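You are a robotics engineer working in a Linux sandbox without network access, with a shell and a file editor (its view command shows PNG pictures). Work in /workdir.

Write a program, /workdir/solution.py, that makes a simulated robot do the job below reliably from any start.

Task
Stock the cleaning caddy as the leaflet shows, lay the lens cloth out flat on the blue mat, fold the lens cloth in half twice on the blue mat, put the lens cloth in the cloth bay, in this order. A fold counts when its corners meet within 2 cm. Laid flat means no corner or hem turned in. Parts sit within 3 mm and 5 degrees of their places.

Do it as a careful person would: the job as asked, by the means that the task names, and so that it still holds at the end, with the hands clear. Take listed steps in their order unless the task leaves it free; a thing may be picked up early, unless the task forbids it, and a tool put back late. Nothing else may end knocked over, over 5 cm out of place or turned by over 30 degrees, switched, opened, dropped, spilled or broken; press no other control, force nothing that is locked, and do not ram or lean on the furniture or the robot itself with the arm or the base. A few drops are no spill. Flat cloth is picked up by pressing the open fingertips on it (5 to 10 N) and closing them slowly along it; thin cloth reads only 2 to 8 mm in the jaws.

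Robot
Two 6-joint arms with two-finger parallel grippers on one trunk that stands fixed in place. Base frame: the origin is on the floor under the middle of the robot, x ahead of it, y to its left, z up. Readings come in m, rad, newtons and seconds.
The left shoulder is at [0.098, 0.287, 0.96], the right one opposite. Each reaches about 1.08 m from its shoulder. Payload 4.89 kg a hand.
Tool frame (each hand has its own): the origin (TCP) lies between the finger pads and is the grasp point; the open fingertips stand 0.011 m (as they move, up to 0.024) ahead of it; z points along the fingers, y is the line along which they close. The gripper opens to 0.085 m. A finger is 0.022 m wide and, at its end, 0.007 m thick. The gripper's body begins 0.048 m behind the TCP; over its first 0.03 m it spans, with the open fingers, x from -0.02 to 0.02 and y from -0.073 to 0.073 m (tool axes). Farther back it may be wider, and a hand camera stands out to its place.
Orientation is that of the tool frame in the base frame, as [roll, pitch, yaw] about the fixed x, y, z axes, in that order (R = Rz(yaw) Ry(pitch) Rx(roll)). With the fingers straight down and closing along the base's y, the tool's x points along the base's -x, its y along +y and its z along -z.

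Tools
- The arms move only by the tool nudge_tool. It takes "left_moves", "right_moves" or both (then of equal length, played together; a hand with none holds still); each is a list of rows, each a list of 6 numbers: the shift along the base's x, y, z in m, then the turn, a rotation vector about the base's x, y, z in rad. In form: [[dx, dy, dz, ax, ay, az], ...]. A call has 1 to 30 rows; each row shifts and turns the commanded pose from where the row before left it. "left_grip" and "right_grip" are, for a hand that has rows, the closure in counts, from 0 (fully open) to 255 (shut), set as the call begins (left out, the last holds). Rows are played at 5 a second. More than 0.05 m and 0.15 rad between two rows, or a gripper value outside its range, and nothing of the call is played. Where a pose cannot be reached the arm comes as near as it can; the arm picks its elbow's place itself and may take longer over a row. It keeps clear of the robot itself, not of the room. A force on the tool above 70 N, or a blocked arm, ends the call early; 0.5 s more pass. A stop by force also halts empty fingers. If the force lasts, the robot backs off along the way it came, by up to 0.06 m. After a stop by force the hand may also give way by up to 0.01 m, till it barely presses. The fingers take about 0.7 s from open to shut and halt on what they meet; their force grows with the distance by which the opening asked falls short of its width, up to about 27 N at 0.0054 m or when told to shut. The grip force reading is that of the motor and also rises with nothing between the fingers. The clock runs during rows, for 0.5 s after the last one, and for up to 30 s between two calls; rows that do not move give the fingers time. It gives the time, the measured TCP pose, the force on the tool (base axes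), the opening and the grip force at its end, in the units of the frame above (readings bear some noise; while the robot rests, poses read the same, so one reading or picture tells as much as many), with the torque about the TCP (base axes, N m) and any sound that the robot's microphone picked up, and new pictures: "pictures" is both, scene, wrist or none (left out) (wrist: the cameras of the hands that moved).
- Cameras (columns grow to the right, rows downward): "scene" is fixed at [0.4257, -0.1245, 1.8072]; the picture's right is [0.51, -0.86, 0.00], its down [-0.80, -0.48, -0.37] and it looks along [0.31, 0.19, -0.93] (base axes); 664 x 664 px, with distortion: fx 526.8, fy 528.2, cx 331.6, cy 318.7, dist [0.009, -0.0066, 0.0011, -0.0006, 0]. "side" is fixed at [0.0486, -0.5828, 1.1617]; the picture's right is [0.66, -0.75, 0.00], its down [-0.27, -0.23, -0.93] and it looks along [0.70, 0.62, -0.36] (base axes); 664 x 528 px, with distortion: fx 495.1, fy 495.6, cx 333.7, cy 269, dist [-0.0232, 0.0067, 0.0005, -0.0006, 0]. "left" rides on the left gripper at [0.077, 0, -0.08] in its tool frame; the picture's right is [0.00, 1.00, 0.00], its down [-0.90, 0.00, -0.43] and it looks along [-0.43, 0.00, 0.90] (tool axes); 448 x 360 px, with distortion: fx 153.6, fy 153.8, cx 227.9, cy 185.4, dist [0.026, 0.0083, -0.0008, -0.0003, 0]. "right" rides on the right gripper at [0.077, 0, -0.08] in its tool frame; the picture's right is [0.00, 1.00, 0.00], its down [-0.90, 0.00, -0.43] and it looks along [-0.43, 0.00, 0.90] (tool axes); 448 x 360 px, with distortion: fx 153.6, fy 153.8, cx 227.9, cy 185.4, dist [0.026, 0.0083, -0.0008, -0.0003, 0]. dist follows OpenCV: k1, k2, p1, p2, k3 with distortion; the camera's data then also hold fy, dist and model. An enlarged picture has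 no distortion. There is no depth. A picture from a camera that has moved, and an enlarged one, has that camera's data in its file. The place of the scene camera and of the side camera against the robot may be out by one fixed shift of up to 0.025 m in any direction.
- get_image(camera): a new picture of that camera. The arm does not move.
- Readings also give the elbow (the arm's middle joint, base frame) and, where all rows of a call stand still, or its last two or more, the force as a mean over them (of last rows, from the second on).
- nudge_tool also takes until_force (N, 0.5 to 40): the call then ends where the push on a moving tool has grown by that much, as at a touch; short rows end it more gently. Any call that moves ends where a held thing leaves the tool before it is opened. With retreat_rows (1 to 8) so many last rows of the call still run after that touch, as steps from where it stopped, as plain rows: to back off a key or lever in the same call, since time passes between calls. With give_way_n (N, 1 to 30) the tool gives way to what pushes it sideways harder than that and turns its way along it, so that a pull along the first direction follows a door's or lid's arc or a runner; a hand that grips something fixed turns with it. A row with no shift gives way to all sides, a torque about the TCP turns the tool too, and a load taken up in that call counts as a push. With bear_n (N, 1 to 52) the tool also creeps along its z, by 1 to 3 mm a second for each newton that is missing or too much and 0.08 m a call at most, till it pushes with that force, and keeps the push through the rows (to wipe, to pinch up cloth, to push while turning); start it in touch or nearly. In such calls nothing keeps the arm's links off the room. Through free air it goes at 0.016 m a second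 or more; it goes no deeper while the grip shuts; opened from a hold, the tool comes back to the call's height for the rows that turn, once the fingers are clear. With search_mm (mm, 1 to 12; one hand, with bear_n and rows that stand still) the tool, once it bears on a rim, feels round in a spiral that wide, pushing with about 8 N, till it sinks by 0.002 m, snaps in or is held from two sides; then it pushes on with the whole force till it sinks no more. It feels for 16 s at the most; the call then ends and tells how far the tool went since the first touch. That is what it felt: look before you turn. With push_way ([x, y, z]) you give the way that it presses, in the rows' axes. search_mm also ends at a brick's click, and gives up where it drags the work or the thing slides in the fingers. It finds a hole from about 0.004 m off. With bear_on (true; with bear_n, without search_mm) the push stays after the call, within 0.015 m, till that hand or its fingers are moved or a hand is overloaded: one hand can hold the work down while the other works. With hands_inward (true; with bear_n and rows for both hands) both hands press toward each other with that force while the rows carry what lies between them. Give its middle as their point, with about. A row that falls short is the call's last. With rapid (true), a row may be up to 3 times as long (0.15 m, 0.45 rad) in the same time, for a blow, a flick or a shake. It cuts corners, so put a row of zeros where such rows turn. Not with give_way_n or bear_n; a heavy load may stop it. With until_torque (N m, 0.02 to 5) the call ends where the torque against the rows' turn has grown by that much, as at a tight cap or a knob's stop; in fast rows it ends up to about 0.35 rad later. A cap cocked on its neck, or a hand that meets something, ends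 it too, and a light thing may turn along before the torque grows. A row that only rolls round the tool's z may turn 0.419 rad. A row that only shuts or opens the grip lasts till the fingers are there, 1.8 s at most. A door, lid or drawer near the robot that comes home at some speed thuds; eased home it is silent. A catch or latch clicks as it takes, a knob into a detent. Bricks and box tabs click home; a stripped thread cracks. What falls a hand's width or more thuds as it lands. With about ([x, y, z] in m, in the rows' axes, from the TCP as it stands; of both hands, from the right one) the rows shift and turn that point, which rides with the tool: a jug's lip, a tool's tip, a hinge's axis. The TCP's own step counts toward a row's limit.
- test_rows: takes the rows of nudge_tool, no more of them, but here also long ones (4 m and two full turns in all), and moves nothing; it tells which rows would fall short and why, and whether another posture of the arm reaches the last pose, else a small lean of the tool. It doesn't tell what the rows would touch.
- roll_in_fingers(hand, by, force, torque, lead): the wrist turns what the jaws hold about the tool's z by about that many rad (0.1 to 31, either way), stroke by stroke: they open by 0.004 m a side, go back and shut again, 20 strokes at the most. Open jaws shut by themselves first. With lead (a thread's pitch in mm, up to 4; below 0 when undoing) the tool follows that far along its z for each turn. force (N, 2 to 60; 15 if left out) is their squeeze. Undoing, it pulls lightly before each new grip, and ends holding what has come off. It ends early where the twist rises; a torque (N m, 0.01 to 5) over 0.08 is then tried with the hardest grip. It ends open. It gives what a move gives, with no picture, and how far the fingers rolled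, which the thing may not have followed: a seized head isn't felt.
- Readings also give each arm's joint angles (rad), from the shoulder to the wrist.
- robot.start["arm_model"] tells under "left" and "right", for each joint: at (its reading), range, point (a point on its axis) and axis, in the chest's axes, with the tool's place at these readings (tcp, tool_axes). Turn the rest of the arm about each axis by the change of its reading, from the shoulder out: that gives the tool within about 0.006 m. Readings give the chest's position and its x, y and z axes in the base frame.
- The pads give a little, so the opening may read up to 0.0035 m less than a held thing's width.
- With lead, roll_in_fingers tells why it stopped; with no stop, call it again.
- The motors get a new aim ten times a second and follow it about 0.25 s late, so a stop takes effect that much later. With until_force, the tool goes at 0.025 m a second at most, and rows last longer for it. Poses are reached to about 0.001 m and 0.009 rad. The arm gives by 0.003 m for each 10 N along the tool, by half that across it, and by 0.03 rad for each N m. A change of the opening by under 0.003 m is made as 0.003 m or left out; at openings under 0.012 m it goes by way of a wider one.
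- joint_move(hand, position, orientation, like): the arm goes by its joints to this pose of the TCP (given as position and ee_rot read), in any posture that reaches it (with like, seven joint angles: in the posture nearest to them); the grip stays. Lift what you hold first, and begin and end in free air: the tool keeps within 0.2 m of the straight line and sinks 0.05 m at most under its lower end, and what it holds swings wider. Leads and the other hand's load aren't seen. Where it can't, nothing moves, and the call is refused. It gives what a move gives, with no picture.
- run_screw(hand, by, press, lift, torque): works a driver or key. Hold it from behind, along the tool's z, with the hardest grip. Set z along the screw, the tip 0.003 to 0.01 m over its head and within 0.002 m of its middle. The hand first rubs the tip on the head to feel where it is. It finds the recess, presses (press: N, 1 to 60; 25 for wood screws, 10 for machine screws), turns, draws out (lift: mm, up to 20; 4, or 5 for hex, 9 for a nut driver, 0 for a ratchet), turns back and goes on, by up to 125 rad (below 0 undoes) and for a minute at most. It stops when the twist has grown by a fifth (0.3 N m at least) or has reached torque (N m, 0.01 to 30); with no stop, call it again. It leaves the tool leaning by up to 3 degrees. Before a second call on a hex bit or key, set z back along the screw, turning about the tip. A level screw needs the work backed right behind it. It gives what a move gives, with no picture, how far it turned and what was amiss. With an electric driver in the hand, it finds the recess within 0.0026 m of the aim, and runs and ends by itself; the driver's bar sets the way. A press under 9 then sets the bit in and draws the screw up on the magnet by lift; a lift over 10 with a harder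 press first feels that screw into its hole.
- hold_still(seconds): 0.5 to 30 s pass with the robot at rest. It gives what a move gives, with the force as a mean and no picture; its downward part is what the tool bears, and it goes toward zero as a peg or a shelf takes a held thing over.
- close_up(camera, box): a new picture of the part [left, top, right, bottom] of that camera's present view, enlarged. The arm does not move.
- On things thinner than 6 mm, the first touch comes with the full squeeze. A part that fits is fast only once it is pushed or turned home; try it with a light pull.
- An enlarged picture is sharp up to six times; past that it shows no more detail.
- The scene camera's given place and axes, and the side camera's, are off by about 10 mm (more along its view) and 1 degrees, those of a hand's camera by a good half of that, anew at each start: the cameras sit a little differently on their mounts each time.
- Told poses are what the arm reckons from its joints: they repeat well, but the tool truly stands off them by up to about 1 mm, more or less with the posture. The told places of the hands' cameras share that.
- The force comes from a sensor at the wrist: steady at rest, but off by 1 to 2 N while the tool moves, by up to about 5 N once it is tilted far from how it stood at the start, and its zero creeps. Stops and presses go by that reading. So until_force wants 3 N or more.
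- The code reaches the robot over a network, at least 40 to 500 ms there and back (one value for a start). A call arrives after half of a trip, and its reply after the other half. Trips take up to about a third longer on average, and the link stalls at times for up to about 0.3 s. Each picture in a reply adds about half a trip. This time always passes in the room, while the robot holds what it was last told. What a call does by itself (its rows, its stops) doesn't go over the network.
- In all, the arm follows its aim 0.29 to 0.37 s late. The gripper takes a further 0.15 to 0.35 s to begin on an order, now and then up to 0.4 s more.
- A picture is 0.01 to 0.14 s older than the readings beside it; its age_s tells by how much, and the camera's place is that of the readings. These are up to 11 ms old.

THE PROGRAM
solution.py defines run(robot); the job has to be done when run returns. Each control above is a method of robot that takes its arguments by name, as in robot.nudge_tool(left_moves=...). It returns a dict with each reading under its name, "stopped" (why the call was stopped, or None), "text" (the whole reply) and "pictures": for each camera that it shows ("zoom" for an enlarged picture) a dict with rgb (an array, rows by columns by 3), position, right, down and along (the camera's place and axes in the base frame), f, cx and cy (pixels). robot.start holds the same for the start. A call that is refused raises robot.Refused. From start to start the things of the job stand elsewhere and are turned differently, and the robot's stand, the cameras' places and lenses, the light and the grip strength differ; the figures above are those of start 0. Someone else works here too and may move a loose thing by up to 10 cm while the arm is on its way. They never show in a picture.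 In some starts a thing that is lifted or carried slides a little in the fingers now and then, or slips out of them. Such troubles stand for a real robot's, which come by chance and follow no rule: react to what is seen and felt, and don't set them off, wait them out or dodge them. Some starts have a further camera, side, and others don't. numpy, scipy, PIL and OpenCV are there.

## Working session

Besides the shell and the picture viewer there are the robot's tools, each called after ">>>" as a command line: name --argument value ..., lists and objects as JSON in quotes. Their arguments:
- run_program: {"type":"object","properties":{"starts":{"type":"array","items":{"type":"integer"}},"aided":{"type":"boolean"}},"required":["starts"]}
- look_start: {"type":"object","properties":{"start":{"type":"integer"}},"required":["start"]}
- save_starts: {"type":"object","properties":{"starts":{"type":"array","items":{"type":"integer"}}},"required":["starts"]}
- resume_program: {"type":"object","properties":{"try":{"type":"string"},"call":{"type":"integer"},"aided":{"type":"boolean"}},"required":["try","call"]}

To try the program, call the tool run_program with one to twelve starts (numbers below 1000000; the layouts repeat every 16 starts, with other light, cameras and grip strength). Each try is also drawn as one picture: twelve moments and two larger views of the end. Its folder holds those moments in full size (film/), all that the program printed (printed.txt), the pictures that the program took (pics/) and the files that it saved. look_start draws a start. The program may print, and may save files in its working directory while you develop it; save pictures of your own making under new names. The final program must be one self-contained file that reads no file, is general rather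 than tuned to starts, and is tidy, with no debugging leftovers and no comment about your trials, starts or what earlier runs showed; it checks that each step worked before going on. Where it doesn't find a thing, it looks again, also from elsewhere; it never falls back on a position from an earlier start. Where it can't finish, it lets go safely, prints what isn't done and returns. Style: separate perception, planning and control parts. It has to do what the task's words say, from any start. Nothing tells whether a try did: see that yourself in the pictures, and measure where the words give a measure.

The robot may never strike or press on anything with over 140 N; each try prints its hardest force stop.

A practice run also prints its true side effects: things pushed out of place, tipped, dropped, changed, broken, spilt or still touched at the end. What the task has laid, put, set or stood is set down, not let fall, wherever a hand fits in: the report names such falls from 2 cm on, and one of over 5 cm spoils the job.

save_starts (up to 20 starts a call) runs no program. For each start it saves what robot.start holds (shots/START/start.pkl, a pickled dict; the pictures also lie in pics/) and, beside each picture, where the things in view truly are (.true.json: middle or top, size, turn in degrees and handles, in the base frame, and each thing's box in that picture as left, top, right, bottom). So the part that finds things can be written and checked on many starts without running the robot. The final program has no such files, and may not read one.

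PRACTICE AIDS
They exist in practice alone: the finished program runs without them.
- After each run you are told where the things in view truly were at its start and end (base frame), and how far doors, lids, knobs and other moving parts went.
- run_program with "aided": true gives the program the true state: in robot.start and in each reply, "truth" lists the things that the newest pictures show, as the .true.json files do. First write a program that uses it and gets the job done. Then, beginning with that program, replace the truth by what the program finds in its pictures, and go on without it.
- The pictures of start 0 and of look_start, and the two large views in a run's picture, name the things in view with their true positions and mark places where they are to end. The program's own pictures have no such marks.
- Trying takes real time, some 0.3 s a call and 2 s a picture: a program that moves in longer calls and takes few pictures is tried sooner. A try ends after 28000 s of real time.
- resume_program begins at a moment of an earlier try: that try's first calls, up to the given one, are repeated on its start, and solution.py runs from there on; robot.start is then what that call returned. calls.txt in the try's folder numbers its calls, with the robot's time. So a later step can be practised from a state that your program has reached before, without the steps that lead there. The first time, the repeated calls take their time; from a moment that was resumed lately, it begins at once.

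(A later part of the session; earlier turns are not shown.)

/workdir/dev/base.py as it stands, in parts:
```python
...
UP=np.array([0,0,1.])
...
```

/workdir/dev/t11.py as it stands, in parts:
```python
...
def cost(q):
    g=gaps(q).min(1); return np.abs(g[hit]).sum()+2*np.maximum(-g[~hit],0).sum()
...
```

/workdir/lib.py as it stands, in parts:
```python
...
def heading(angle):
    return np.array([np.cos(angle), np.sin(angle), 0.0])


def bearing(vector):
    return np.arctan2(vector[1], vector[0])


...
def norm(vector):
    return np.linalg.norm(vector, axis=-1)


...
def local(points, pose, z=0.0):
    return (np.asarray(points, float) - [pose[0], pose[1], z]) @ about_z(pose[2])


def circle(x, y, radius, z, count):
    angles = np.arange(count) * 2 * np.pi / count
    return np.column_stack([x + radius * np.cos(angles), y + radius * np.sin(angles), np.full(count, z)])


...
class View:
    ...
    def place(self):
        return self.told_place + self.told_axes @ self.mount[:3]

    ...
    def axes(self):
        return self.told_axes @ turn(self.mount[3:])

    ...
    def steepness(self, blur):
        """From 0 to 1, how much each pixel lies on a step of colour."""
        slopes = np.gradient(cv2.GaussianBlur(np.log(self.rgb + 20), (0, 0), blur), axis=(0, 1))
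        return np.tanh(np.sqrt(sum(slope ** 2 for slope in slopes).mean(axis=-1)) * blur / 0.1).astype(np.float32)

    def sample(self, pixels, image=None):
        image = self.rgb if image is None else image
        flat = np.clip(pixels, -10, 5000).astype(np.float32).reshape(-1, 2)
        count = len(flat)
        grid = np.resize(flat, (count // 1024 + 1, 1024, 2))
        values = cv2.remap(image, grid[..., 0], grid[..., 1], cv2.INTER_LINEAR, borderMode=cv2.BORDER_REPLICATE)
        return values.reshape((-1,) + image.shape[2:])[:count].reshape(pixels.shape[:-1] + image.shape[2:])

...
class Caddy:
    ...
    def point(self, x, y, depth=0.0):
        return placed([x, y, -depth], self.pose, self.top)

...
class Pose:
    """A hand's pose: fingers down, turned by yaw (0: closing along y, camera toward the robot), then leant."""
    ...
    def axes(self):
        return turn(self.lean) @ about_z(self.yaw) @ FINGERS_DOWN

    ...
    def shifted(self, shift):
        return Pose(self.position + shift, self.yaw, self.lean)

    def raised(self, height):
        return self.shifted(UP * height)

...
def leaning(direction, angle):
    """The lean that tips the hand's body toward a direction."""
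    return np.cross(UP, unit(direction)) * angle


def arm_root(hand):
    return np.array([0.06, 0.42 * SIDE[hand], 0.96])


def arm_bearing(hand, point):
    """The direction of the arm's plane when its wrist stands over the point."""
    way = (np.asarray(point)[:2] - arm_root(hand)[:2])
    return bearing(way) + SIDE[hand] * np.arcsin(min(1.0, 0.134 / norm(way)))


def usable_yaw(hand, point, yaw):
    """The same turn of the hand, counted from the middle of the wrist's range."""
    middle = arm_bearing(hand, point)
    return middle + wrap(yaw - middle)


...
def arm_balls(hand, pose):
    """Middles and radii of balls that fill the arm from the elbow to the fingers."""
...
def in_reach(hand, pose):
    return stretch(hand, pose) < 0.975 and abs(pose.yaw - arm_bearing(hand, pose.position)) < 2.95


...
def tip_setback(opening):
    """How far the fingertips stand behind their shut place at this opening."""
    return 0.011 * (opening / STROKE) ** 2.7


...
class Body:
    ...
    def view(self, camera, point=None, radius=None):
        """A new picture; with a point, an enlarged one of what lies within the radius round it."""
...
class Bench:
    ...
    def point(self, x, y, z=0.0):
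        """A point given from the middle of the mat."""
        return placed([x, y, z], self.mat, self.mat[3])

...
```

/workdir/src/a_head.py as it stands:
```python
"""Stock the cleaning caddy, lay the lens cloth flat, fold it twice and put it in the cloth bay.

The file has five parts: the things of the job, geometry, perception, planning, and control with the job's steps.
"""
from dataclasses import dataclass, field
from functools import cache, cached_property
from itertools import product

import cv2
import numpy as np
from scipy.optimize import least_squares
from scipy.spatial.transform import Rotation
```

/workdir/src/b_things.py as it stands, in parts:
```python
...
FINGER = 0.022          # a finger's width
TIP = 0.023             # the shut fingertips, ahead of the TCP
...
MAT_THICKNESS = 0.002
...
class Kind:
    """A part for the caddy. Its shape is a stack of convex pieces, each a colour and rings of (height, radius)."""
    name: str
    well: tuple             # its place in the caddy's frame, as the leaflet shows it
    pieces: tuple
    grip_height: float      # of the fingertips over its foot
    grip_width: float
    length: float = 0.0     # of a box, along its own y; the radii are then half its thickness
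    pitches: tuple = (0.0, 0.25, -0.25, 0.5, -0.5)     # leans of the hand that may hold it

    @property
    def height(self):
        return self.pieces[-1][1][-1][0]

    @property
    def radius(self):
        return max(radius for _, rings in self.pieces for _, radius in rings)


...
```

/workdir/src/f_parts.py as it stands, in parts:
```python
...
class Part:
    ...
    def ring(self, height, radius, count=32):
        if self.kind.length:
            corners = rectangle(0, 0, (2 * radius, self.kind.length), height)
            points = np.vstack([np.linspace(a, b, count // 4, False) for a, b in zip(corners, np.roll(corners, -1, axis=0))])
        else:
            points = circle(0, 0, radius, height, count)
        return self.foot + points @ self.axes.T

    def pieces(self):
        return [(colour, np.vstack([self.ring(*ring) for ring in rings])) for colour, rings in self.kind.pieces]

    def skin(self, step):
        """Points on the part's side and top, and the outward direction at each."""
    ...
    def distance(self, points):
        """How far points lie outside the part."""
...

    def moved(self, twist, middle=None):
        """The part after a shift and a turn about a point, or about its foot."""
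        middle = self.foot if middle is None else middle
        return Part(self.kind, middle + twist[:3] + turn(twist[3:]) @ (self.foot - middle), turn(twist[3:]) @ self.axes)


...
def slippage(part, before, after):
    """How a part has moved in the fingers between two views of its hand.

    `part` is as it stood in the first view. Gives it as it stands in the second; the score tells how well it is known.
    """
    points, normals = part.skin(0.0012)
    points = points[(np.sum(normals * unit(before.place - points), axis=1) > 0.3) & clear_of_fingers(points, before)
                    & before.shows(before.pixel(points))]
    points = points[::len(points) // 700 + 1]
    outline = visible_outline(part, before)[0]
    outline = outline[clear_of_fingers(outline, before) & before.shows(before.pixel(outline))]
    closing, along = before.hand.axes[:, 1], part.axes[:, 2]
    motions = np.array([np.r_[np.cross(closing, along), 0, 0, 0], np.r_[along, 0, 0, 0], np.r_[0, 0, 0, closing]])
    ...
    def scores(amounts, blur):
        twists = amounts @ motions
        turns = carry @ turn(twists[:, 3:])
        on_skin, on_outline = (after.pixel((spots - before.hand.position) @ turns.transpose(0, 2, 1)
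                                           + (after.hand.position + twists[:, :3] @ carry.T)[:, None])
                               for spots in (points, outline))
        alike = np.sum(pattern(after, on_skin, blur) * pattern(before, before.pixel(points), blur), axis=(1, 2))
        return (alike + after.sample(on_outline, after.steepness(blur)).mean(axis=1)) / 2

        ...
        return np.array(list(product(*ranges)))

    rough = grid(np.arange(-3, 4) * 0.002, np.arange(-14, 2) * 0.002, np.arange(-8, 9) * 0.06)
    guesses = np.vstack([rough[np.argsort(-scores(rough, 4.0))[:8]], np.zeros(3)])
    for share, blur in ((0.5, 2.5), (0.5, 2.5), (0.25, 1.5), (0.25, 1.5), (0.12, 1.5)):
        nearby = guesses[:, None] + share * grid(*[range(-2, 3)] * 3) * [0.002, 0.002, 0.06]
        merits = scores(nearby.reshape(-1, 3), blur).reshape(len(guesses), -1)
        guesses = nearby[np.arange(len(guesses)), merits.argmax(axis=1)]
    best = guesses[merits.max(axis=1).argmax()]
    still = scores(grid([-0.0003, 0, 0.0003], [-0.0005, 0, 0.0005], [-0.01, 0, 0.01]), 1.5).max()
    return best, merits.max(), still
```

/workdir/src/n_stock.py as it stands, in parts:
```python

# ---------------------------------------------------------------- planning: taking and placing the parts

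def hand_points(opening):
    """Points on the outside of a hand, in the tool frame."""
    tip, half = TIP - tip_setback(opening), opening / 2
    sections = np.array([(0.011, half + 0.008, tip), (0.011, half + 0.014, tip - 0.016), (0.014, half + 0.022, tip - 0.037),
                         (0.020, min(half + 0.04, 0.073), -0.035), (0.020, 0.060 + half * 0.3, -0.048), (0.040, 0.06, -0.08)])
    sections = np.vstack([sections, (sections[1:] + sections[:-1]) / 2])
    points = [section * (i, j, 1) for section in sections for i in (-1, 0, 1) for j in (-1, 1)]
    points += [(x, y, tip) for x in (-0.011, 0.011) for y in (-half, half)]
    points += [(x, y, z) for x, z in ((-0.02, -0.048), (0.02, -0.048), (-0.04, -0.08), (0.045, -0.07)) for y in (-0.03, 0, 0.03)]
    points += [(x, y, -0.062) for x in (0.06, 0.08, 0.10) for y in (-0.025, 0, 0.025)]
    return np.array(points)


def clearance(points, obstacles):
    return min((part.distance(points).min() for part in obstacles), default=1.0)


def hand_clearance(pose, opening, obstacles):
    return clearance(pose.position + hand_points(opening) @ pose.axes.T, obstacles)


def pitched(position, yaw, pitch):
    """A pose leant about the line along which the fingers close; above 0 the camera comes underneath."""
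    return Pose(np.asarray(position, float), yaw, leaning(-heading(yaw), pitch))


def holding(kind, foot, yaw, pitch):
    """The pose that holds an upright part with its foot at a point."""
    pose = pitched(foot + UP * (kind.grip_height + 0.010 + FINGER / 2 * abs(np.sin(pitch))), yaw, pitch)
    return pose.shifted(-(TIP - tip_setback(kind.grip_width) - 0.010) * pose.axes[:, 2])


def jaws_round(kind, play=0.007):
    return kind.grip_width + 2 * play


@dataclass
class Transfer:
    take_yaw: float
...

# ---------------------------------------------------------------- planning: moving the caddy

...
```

```bash
cd /workdir && python3 - <<'E'
p='/workdir/src/f_parts.py'; s=open(p).read()
a=s.index('    best = guesses[merits.max(axis=1).argmax()]')
s=s[:a]+'''    best, merit = guesses[merits.max(axis=1).argmax()], merits.max()
    if merit < scores(grid([-0.0004, 0, 0.0004], [-0.001, 0, 0.001], [-0.01, 0, 0.01]), 1.5).max() + 0.06:
        best = np.zeros(3)
    return replace(part.moved(best @ motions, before.hand.position).in_frame(before.hand), score=merit)


'''
s=s.replace('''    `part` is as it stood in the first view. Gives it as it stands in the second; the score tells how well it is known.
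''','''    `part` is as it stood in the first view. Gives it in the tool frame; the score tells how well its place is known.
''')
s=s.replace('''    def moved(self, twist, middle=None):''','''    def in_frame(self, pose):
        """The part in the tool frame of a hand in this pose."""
        return Part(self.kind, (self.foot - pose.position) @ pose.axes, pose.axes.T @ self.axes)

    def carried(self, pose):
        """The part, given in the tool frame, with the hand in this pose."""
        return Part(self.kind, pose.position + pose.axes @ self.foot, pose.axes @ self.axes)

    def moved(self, twist, middle=None):''')
s=s.replace("return (alike + after.sample(on_outline, after.steepness(blur)).mean(axis=1)) / 2","return (alike + after.sample(on_outline, after.steepness(blur)).mean(axis=1)) / 2 - 4 * abs(amounts[:, 0])")
open(p,'w').write(s)
p='/workdir/src/a_head.py'; s=open(p).read()
s=s.replace("dataclass, field","dataclass, field, replace").replace("from scipy.spatial","from scipy.sparse import csgraph, csr_matrix\nfrom scipy.spatial").replace("from scipy.optimize","from scipy.ndimage import maximum_filter1d, uniform_filter1d\nfrom scipy.optimize")
open(p,'w').write(s)

p='/workdir/src/n_stock.py'; s=open(p).read()
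tail=s[s.index('# ---------------------------------------------------------------- planning: moving the caddy'):]
head='''# ---------------------------------------------------------------- planning: taking and placing the parts

HEADROOM = 0.018    # under a carried part


def hand_points(opening):
    """Points on the outside of a hand, in the tool frame."""
    tip, half = TIP - tip_setback(opening), opening / 2
    sections = np.array([(0.011, half + 0.008, tip), (0.011, half + 0.014, tip - 0.016), (0.014, half + 0.022, tip - 0.037),
                         (0.020, min(half + 0.04, 0.073), -0.035), (0.020, 0.060 + half * 0.3, -0.048), (0.040, 0.06, -0.08)])
    sections = np.vstack([sections, (sections[1:] + sections[:-1]) / 2])
    points = [section * (i, j, 1) for section in sections for i in (-1, 0, 1) for j in (-1, 1)]
    points += [(x, y, tip) for x in (-0.011, 0.011) for y in (-half, half)]
    points += [(x, y, z) for x, z in ((-0.02, -0.048), (0.02, -0.048), (-0.04, -0.08), (0.045, -0.07)) for y in (-0.03, 0, 0.03)]
    points += [(x, y, -0.062) for x in (0.06, 0.08, 0.10) for y in (-0.025, 0, 0.025)]
    return np.vstack([points] + [circle(0, 0, radius, z, 10) for radius, z in ((0.045, -0.115), (0.05, -0.15), (0.06, -0.19))])


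def hand_clearance(pose, opening, obstacles):
    points = pose.position + hand_points(opening) @ pose.axes.T
    return min((part.distance(points).min() for part in obstacles), default=1.0)


class Relief:
    """The height of all that lies and stands on the bench, on a grid. Each shape is the corners of a convex thing."""
    CELL = 0.004

    def __init__(self, mat, shapes):
        self.mat, self.origin = mat, mat[:2] - [0.5, 1.0]
        self.heights = np.full((250, 520), mat[3] - MAT_THICKNESS, np.float32)
        for points in sorted(shapes, key=lambda points: points[:, 2].max()):
            cv2.fillConvexPoly(self.heights, cv2.convexHull(self.cells(points)[:, ::-1].copy()), float(points[:, 2].max()))
        self.heights = cv2.dilate(self.heights, np.ones((3, 3)))

    def cells(self, points):
        cells = np.rint((points[..., :2] - self.origin) / self.CELL).astype(np.int32)
        return np.clip(cells, 0, np.array(self.heights.shape, np.int32) - 1)

    def lack(self, points):
        """How far a set of points must rise to be clear of it all."""
        cells = self.cells(points)
        return (self.heights[cells[..., 0], cells[..., 1]] - points[..., 2]).max(axis=-1)

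    def clears(self, hand, pose, opening):
        balls, radii = arm_balls(hand, pose)
        return max(self.lack(pose.position + hand_points(opening)[6:] @ pose.axes.T), self.lack(balls - np.outer(radii, UP)) + 0.015) < 0


def pitched(position, yaw, pitch):
    """A pose leant about the line along which the fingers close; above 0 the camera comes underneath."""
    return Pose(np.asarray(position, float), yaw, leaning(-heading(yaw), pitch))


def pitch_of(pose):
    return pose.lean @ leaning(-heading(pose.yaw), 1.0)


def holding(kind, foot, yaw, pitch):
    """The pose that holds an upright part with its foot at a point."""
    pose = pitched(foot + UP * (kind.grip_height + 0.010 + FINGER / 2 * abs(np.sin(pitch))), yaw, pitch)
    return pose.shifted(-(TIP - tip_setback(kind.grip_width) - 0.010) * pose.axes[:, 2])


def standing_up(held, foot, yaw):
    """The pose in which a part, given in the tool frame, stands upright with its foot at a point."""
    pose = pitched(foot, yaw, np.arctan2(-held.axes[0, 2], -held.axes[2, 2]))
    return pose.shifted(-pose.axes @ held.foot)


@dataclass
class Transfer:
    grip: Pose
    width: float
    put_yaw: float = None   # None: the part is to be stood up on the bench first


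def plan_transfer(hand, part, seat, obstacles):
    """The turns of the hand that take an upright part and set it down at a seat with the most room, or None."""
    kind, plans = part.kind, []

    def options(place, pitch, play):
        yaws = arm_bearing(hand, place.foot) + np.linspace(-2.8, 2.8, 41)
        if kind.length:
            yaws = [usable_yaw(hand, place.foot, bearing(place.axes[:, 1]) + half) for half in (0, np.pi)]
        poses = [holding(kind, place.foot, yaw, pitch) for yaw in yaws]
        return [(pose, hand_clearance(pose, kind.grip_width + 2 * play, obstacles)) for pose in poses
                if in_reach(hand, pose.raised(0.11))]

    for pitch in (0.0, 0.25, -0.25, 0.5, -0.5):
        if plans and abs(pitch) > 0.3:
            break
        for (take, room_a), (put, room_b) in product(options(part, pitch, 0.007), options(seat, pitch, 0.004)):
            room = min(room_a, 0.015) + min(room_b, 0.012) + 3 * min(room_a, room_b, 0.004)
            effort = 0.0012 * (abs(put.yaw - take.yaw) + 0.5 * abs(put.yaw)) + 0.015 * abs(pitch)
            plans.append((room - effort, Transfer(take, kind.grip_width, put.yaw)))
    return max(plans, key=lambda plan: plan[0])[1] if plans else None


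def plan_pick_up(hand, part, floor, obstacles, relief):
    """A grip across a fallen part: leant toward its top, so that it can be stood up, or else from straight above."""
    kind, toward_top = part.kind, bearing(part.axes[:, 2])
    width = kind.length if kind.length and abs(part.axes[2, 0]) > 0.7 else 2 * kind.radius
    waist = part.foot + 0.45 * kind.height * part.axes[:, 2]
    for half, pitch in ((np.pi, 0.6), (0, -1.0), (np.pi, 0.0), (0, 0.0), (np.pi, 0.3), (np.pi, -0.3), (0, 0.3), (0, -0.3)):
        pose = pitched(waist, usable_yaw(hand, waist, toward_top + half), pitch)
        lowest = (pose.position + hand_points(width) @ pose.axes.T)[:, 2].min()
        away = UP - pose.axes[:, 2]
        pose = pose.shifted(away / away[2] * max(0.0, floor + 0.002 - lowest))
        if (in_reach(hand, pose.raised(0.12)) and hand_clearance(pose, width + 0.012, obstacles) > 0.002
                and (abs(pitch) < 0.5 or relief.clears(hand, pose.raised(0.004), width + 0.012))):
            return Transfer(pose, width)
    return None


def plan_set_down(hand, held, now, spots, relief):
    """The pose that stands a held part on the nearest of some spots; if the grip forbids that, lays it there."""
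    stands = abs(pitch_of(standing_up(held, now.position, 0.0))) < 1.25
    for spot in spots:
        if stands:
            yaws = sorted(arm_bearing(hand, spot) + np.linspace(-2.8, 2.8, 15), key=lambda yaw: abs(yaw - now.yaw))
            poses = [standing_up(held, spot, yaw) for yaw in yaws]
        else:
            part = held.carried(now)
            turning = bearing(arm_root(hand) - spot) - bearing(part.axes[:, 2])
            height = now.position[2] - np.vstack([points for _, points in part.pieces()])[:, 2].min()
            poses = [pitched(spot + UP * height, usable_yaw(hand, spot, now.yaw + turning + off), pitch_of(now))
                     for off in (0, 0.5, -0.5)]
        for pose in poses:
            if in_reach(hand, pose.raised(0.1)) and relief.clears(hand, pose.raised(0.004), 0.07):
                return pose
    return None


def cheapest_path(costs, first, last):
    """The cells of a grid that lead from one cell to another at the least cost."""
    cells = np.arange(costs.size).reshape(costs.shape)
    pairs = ((cells[1:], cells[:-1], 1.0), (cells[:, 1:], cells[:, :-1], 1.0),
             (cells[1:, 1:], cells[:-1, :-1], 1.41), (cells[1:, :-1], cells[:-1, 1:], 1.41))
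    graph = sum(csr_matrix((length * (costs.flat[a.ravel()] + costs.flat[b.ravel()]), (a.ravel(), b.ravel())), (costs.size,) * 2)
                for a, b, length in pairs)
    following = csgraph.dijkstra(graph, False, cells[tuple(last)], True)[1]
    path = [cells[tuple(first)]]
    while following[path[-1]] >= 0:
        path.append(following[path[-1]])
    return np.column_stack(np.unravel_index(path, costs.shape))


def carry_way(hand, held, width, start, goal, relief):
    """Poses from over one pose to over another. They lead round things where they can, and keep off the bench's edge."""
    load = np.vstack([hand_points(width), held.skin(0.012)[0][::3], held.ring(0, held.kind.radius)])

    def turned(share):
        return pitched(np.zeros(3), start.yaw + share * (goal.yaw - start.yaw),
                       pitch_of(start) + share * (pitch_of(goal) - pitch_of(start)))

    ends, cell = np.array([start.position, goal.position]) * [1, 1, 0], 0.01
    corner = ends.min(axis=0) - [0.12, 0.08, 0]
    counts = (np.ptp(ends, axis=0)[:2] + [0.24, 0.16]) // cell + 1
    grid = corner + cell * np.stack(np.meshgrid(*map(np.arange, counts), [0], indexing="ij"), axis=-1)[:, :, 0]
    needs = np.max([relief.lack(grid[:, :, None] + load @ turned(share).axes.T) for share in (0, 0.5, 1)], axis=0)
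    reach = max(0.86, *norm((ends - arm_root(hand))[:, :2]))
    costs = (1 + 70 * (needs - needs.min()) + 25 * np.maximum(-0.1 - local(grid, relief.mat)[..., 0], 0)
             + 1e3 * np.maximum(norm((grid - arm_root(hand))[..., :2]) - reach, 0))
    cells = cheapest_path(costs, *np.rint((ends - corner)[:, :2] / cell).astype(int))
    path = uniform_filter1d(np.vstack([ends[[0, 0]], grid[tuple(cells.T)], ends[[1, 1]]]), 3, axis=0, mode="nearest")
    lengths = np.r_[0, np.cumsum(norm(np.diff(path, axis=0)))]
    turning = np.hypot(goal.yaw - start.yaw, pitch_of(goal) - pitch_of(start))
    shares = np.linspace(0, 1, 4 * int(max(lengths[-1] / 0.025, turning / 0.13)) + 5)
    poses = [turned(share).shifted([np.interp(share * lengths[-1], lengths, c) for c in path.T]) for share in shares]
    needs = maximum_filter1d([relief.lack(pose.position + load @ pose.axes.T) for pose in poses], 9)
    return [pose.raised(need + HEADROOM) for pose, need in zip(poses[::4], needs[::4])]


'''
open(p,'w').write(head+tail)
p='/workdir/src/b_things.py'; s=open(p).read()
s=s.replace("    pitches: tuple = (0.0, 0.25, -0.25, 0.5, -0.5)     # leans of the hand that may hold it\n","")
open(p,'w').write(s)
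E
grep -n "clearance(" src/*.py | grep -v hand_clear; cat dev/e16.py; sed -n 1,313p dev/base.py | grep -n "^def "
```

```text
DN=[0,0,-1]; ZC=0.7445
def touch_pose(h,P,yaw,z,lean=(0,0,0)):
    p=tips_at(h,at(P,z),yaw,lean,level=True); return p.raised(0.011*np.sin(norm(p.lean)))
def pinch(b,G,w,force=7):
    b.move({h:[touch_pose(h,P,y,ZC+0.07,l),touch_pose(h,P,y,ZC+0.003-tip_setback(w),l)] for h,(P,y,l) in G.items()},{h:w for h in G})
    b.stay(G,5,bear_n=force,push_way=DN); b.stay(G,2,{h:0 for h in G},bear_n=force,push_way=DN); log('pinched',[(h,b.opening(h)) for h in G])
def taut(b,most,F=4):
    d=b.tip('left')-b.tip('right'); u=unit(d); n=int(min(30,(most-norm(d))/0.003))
    if n>0: b.shift({h:u*SIDE[h]*0.0015*n for h in HANDS},n,until_force=F)
    s=norm(b.tip('left')-b.tip('right')); log('taut',s); return s
def pair(mid,a,sep,rel,lean=None,extra=np.zeros(3)):
    return {h:tips_at(h,np.array(mid)+SIDE[h]*heading(a)*sep/2,a+rel[h],(lean or {}).get(h,np.zeros(3))+extra) for h in HANDS}
def go(b,pairs,**k): return b.move({h:[p[h] for p in pairs] for h in HANDS},**k)
def run(robot):
    robot=Spy(robot); b=Body(robot); b.mounts['side']=np.zeros(6); b.first_views['side']=b.view('side'); M=np.array(TRUTH['blue mat']['top']); cl()
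    C=own(); Lh=C[3]+0.149*unit(C[0]-C[3]); Rh=C[2]+0.149*unit(C[1]-C[2]); u=unit((Lh-Rh)*[1,1,0]); a=bearing(u); Z=np.zeros(3)
    rel={'left':-np.pi,'right':0}
    pinch(b,{'left':(Lh-u*0.016,a+rel['left'],Z),'right':(Rh+u*0.016,a+rel['right'],Z)},0.05)
    m=(b.tip('left')+b.tip('right'))/2; sep=norm(b.tip('left')-b.tip('right'))-0.003; L=0.13; H=0.742+L+0.03
    go(b,[pair(at(m,H),a,sep,rel)],step=0.02); sep=taut(b,sep+0.03)-0.005
    ln={'left':leaning([-1,0,0],0.35)}; d=np.array([0,-1.,0]); E=np.array([0.79,M[1]-0.07,0.742]); S=E-d*(L+0.03)
    go(b,[pair(at(m+(S-m)*k,H),a+(np.pi-a)*k,sep,rel,{'left':ln['left']*k}) for k in np.linspace(0.1,1,12)],step=0.03); a=np.pi
    go(b,[pair(p,a,sep,rel,ln) for p in (S+d*0.03+UP*(L-0.035),E-d*0.035+UP*0.03)],step=0.02)
    go(b,[pair(E+UP*0.014,a,sep,rel,ln,leaning(d,0.3))],step=0.012,spin=0.08)
    b.stay(HANDS,2,{h:0.03 for h in HANDS})
    b.move({h:[b.pose(h).shifted(d*0.02+UP*0.02),b.pose(h).shifted(d*0.02+UP*0.1)] for h in HANDS},step=0.02)
    log(b.park(['left'])); log(robot.text[:300]); log(b.park(['right'])); top(b,'top1',M)
    C=own(); F=C.mean(0); Rr=np.array([F[0],F[1]-0.143,0.742]); a=np.pi/2
    pinch(b,{'left':(F-[0,0.02,0],a+rel['left'],Z),'right':(Rr+[0,0.016,0],a+rel['right'],Z)},0.05); wz(b,'f2a')
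    m=(b.tip('left')+b.tip('right'))/2; sep=norm(b.tip('left')-b.tip('right'))-0.003; H=0.742+L+0.015
    go(b,[pair(at(m,H),a,sep,rel)],step=0.02); sep=taut(b,sep+0.03)-0.005
    d=np.array([-1.,0,0]); E=np.array([M[0]-0.07,M[1],0.742]); S=E-d*(L+0.03)
    go(b,[pair(p,a,sep,rel) for p in (at(S,H),S+d*0.03+UP*(L-0.035),E-d*0.035+UP*0.03)],step=0.02)
    go(b,[pair(E+UP*0.014,a,sep,rel,None,leaning(d,0.3))],step=0.012,spin=0.08)
    b.stay(HANDS,2,{h:0.035 for h in HANDS})
    b.move({h:[b.pose(h).shifted(d*0.02+UP*0.02),b.pose(h).shifted(d*0.02+UP*0.1)] for h in HANDS},step=0.02)
    log(b.park()); top(b,'top2',M)
    C=own(); F=C.mean(0); P=np.array([F[0]-0.145+0.035,F[1]-0.07,0.742]); log(P)
    pinch(b,{'right':(P,np.pi/2,Z)},0.05); wz(b,'g','right')
    B=TRUTH['cloth bay']; E=np.array(B['top']); t=np.radians(B['yaw']); d=heading(t-np.pi/2); yaw=t; H=0.744+0.15
    log(b.move({'right':[tips_at('right',at(b.tip('right'),H+0.04),np.pi/2)]},step=0.02)); save('hang',b.view('side',b.tip('right')-UP*0.07,0.12)); cl('hang')
    d=-d; E=E+d*0.045; S=E-d*0.11
    log(b.move({'right':[tips_at('right',p,yaw) for p in (at(S,H+0.04),at(S,0.744+0.115),E-d*0.03+UP*0.04,E+UP*0.014)]},step=0.02))
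    b.stay(['right'],2,{'right':0.035}); b.move({'right':[b.pose('right').raised(0.08)]},step=0.02); b.park(); top(b,'top3',E)
5:def rv(v): return Rot.from_rotvec(np.asarray(v,float)).as_matrix()
6:def logR(R): return Rot.from_matrix(R).as_rotvec()
8:def down(yaw=0.,tilt=0.,tdir=None):
57:def proj(c,P):
63:def boxat(c,P,rad):
67:def counts(w): return int(np.clip(round(255*(1-w/0.085)),0,255))
70:def print(*a,**k): builtins.print(*a,file=_log,flush=True,**k)
71:def save(name,c): cv2.imwrite(name+'.png',c['rgb'][:,:,::-1])
72:def look(b,name,P,rad,cams=('scene','side')):
77:def cl(b,tag=''):
79:def pinch(b,hs,force=7,pics=None):
86:def ik(h,p,R):
95:def radial(h,p):
97:def own(b): return np.array(b.truth['lens cloth']['own_corners'])
99:def variant(): return int(os.getcwd().split('start')[-1].split('_')[0])//16
100:def park(b): b.path({'left':[([0.42,0.5,1.05],down(0))],'right':[([0.42,-0.5,1.05],down(0))]})
101:def top(b,name,P=None,rad=0.27):
107:def refresh(b): b.zoom('scene',[0,0,664,664])
108:def hangB(b):
119:def fit(h,p,yaw,t0=0.0,lim=0.975):
124:def wrap(a,half=np.pi): return (a+half)%(2*half)-half
125:def pinch_at(b,h,P,close_az,w=0.05,force=7,z=0.742):
136:def liftlay(b,yaws,sep,c,xe=0.66,x0=0.99):
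148:def unit(v): v=np.asarray(v,float); return v/np.linalg.norm(v)
149:def az(v): return np.arctan2(v[1],v[0])
150:def tp(h,tip,yaw,t0=0.0,lim=0.975):
157:def tip(b,h): return b.pos(h)+TIP*b.R(h)[:,2]
158:def yawfor(h,P,close_az): return radial(h,P)+wrap(close_az-np.pi/2-radial(h,P),np.pi/2)
159:def both(b,rows=1,**k): return b.nudge(left_moves=[[0]*6]*rows,right_moves=[[0]*6]*rows,**k)
160:def ff(b,h): return b.last[h+'_finger_force']
161:def pinch2(b,G,w,force=7,z=0.743):
168:def taut(b,most=0.30,F=4):
172:def carry(b,yaws,sep,c,xz,**k):
174:def side(b,name,P=None,rad=0.25):
178:def round1(b,M,v=0):
193:def short(w): return 0.011*(w/0.085)**2.7
194:def tp(h,tip,yaw,t0=0.0,lim=0.975,level=False):
202:def low(h,P,yaw,z):
205:def rows(b,d,n,**k): return b.nudge(**{h+'_moves':[[*(np.asarray(d[h],float)/n),0,0,0]]*n for h in d},**k)
206:def pinch2(b,G,w,force=7,slack=None):
214:def grabAB(b):
223:def grabend(b,s,style,w,m=0.010,m2=0.011):
238:def lay(b,M,s,yaws,sep,tag,w=0.04,out=None,xe=None,shake=0):
253:def wz(b,name,h='left'): save(name,b.zoom(h,[148,165,308,293]))
254:def grabpar(b,s,w,m,m2=0.011,tag=''):
265:def laypar(b,M,s,yaws,sep,tag,w=0.04,back=0.0,tilt=0.0,drag=0.02,force=4):
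278:def lean(h,T,yaw,tilt,d):
281:def line(b,yaws,sep,a,pts,**k):
285:def turnto(b,yaws,sep,a1,mid):
291:def fold(b,PL,PR,yaws,a,end,d,L,tag,w=0.04,tilt=0.3,zr=0.008):
304:def pinch2(b,G,w,force=7,slack=None):
```

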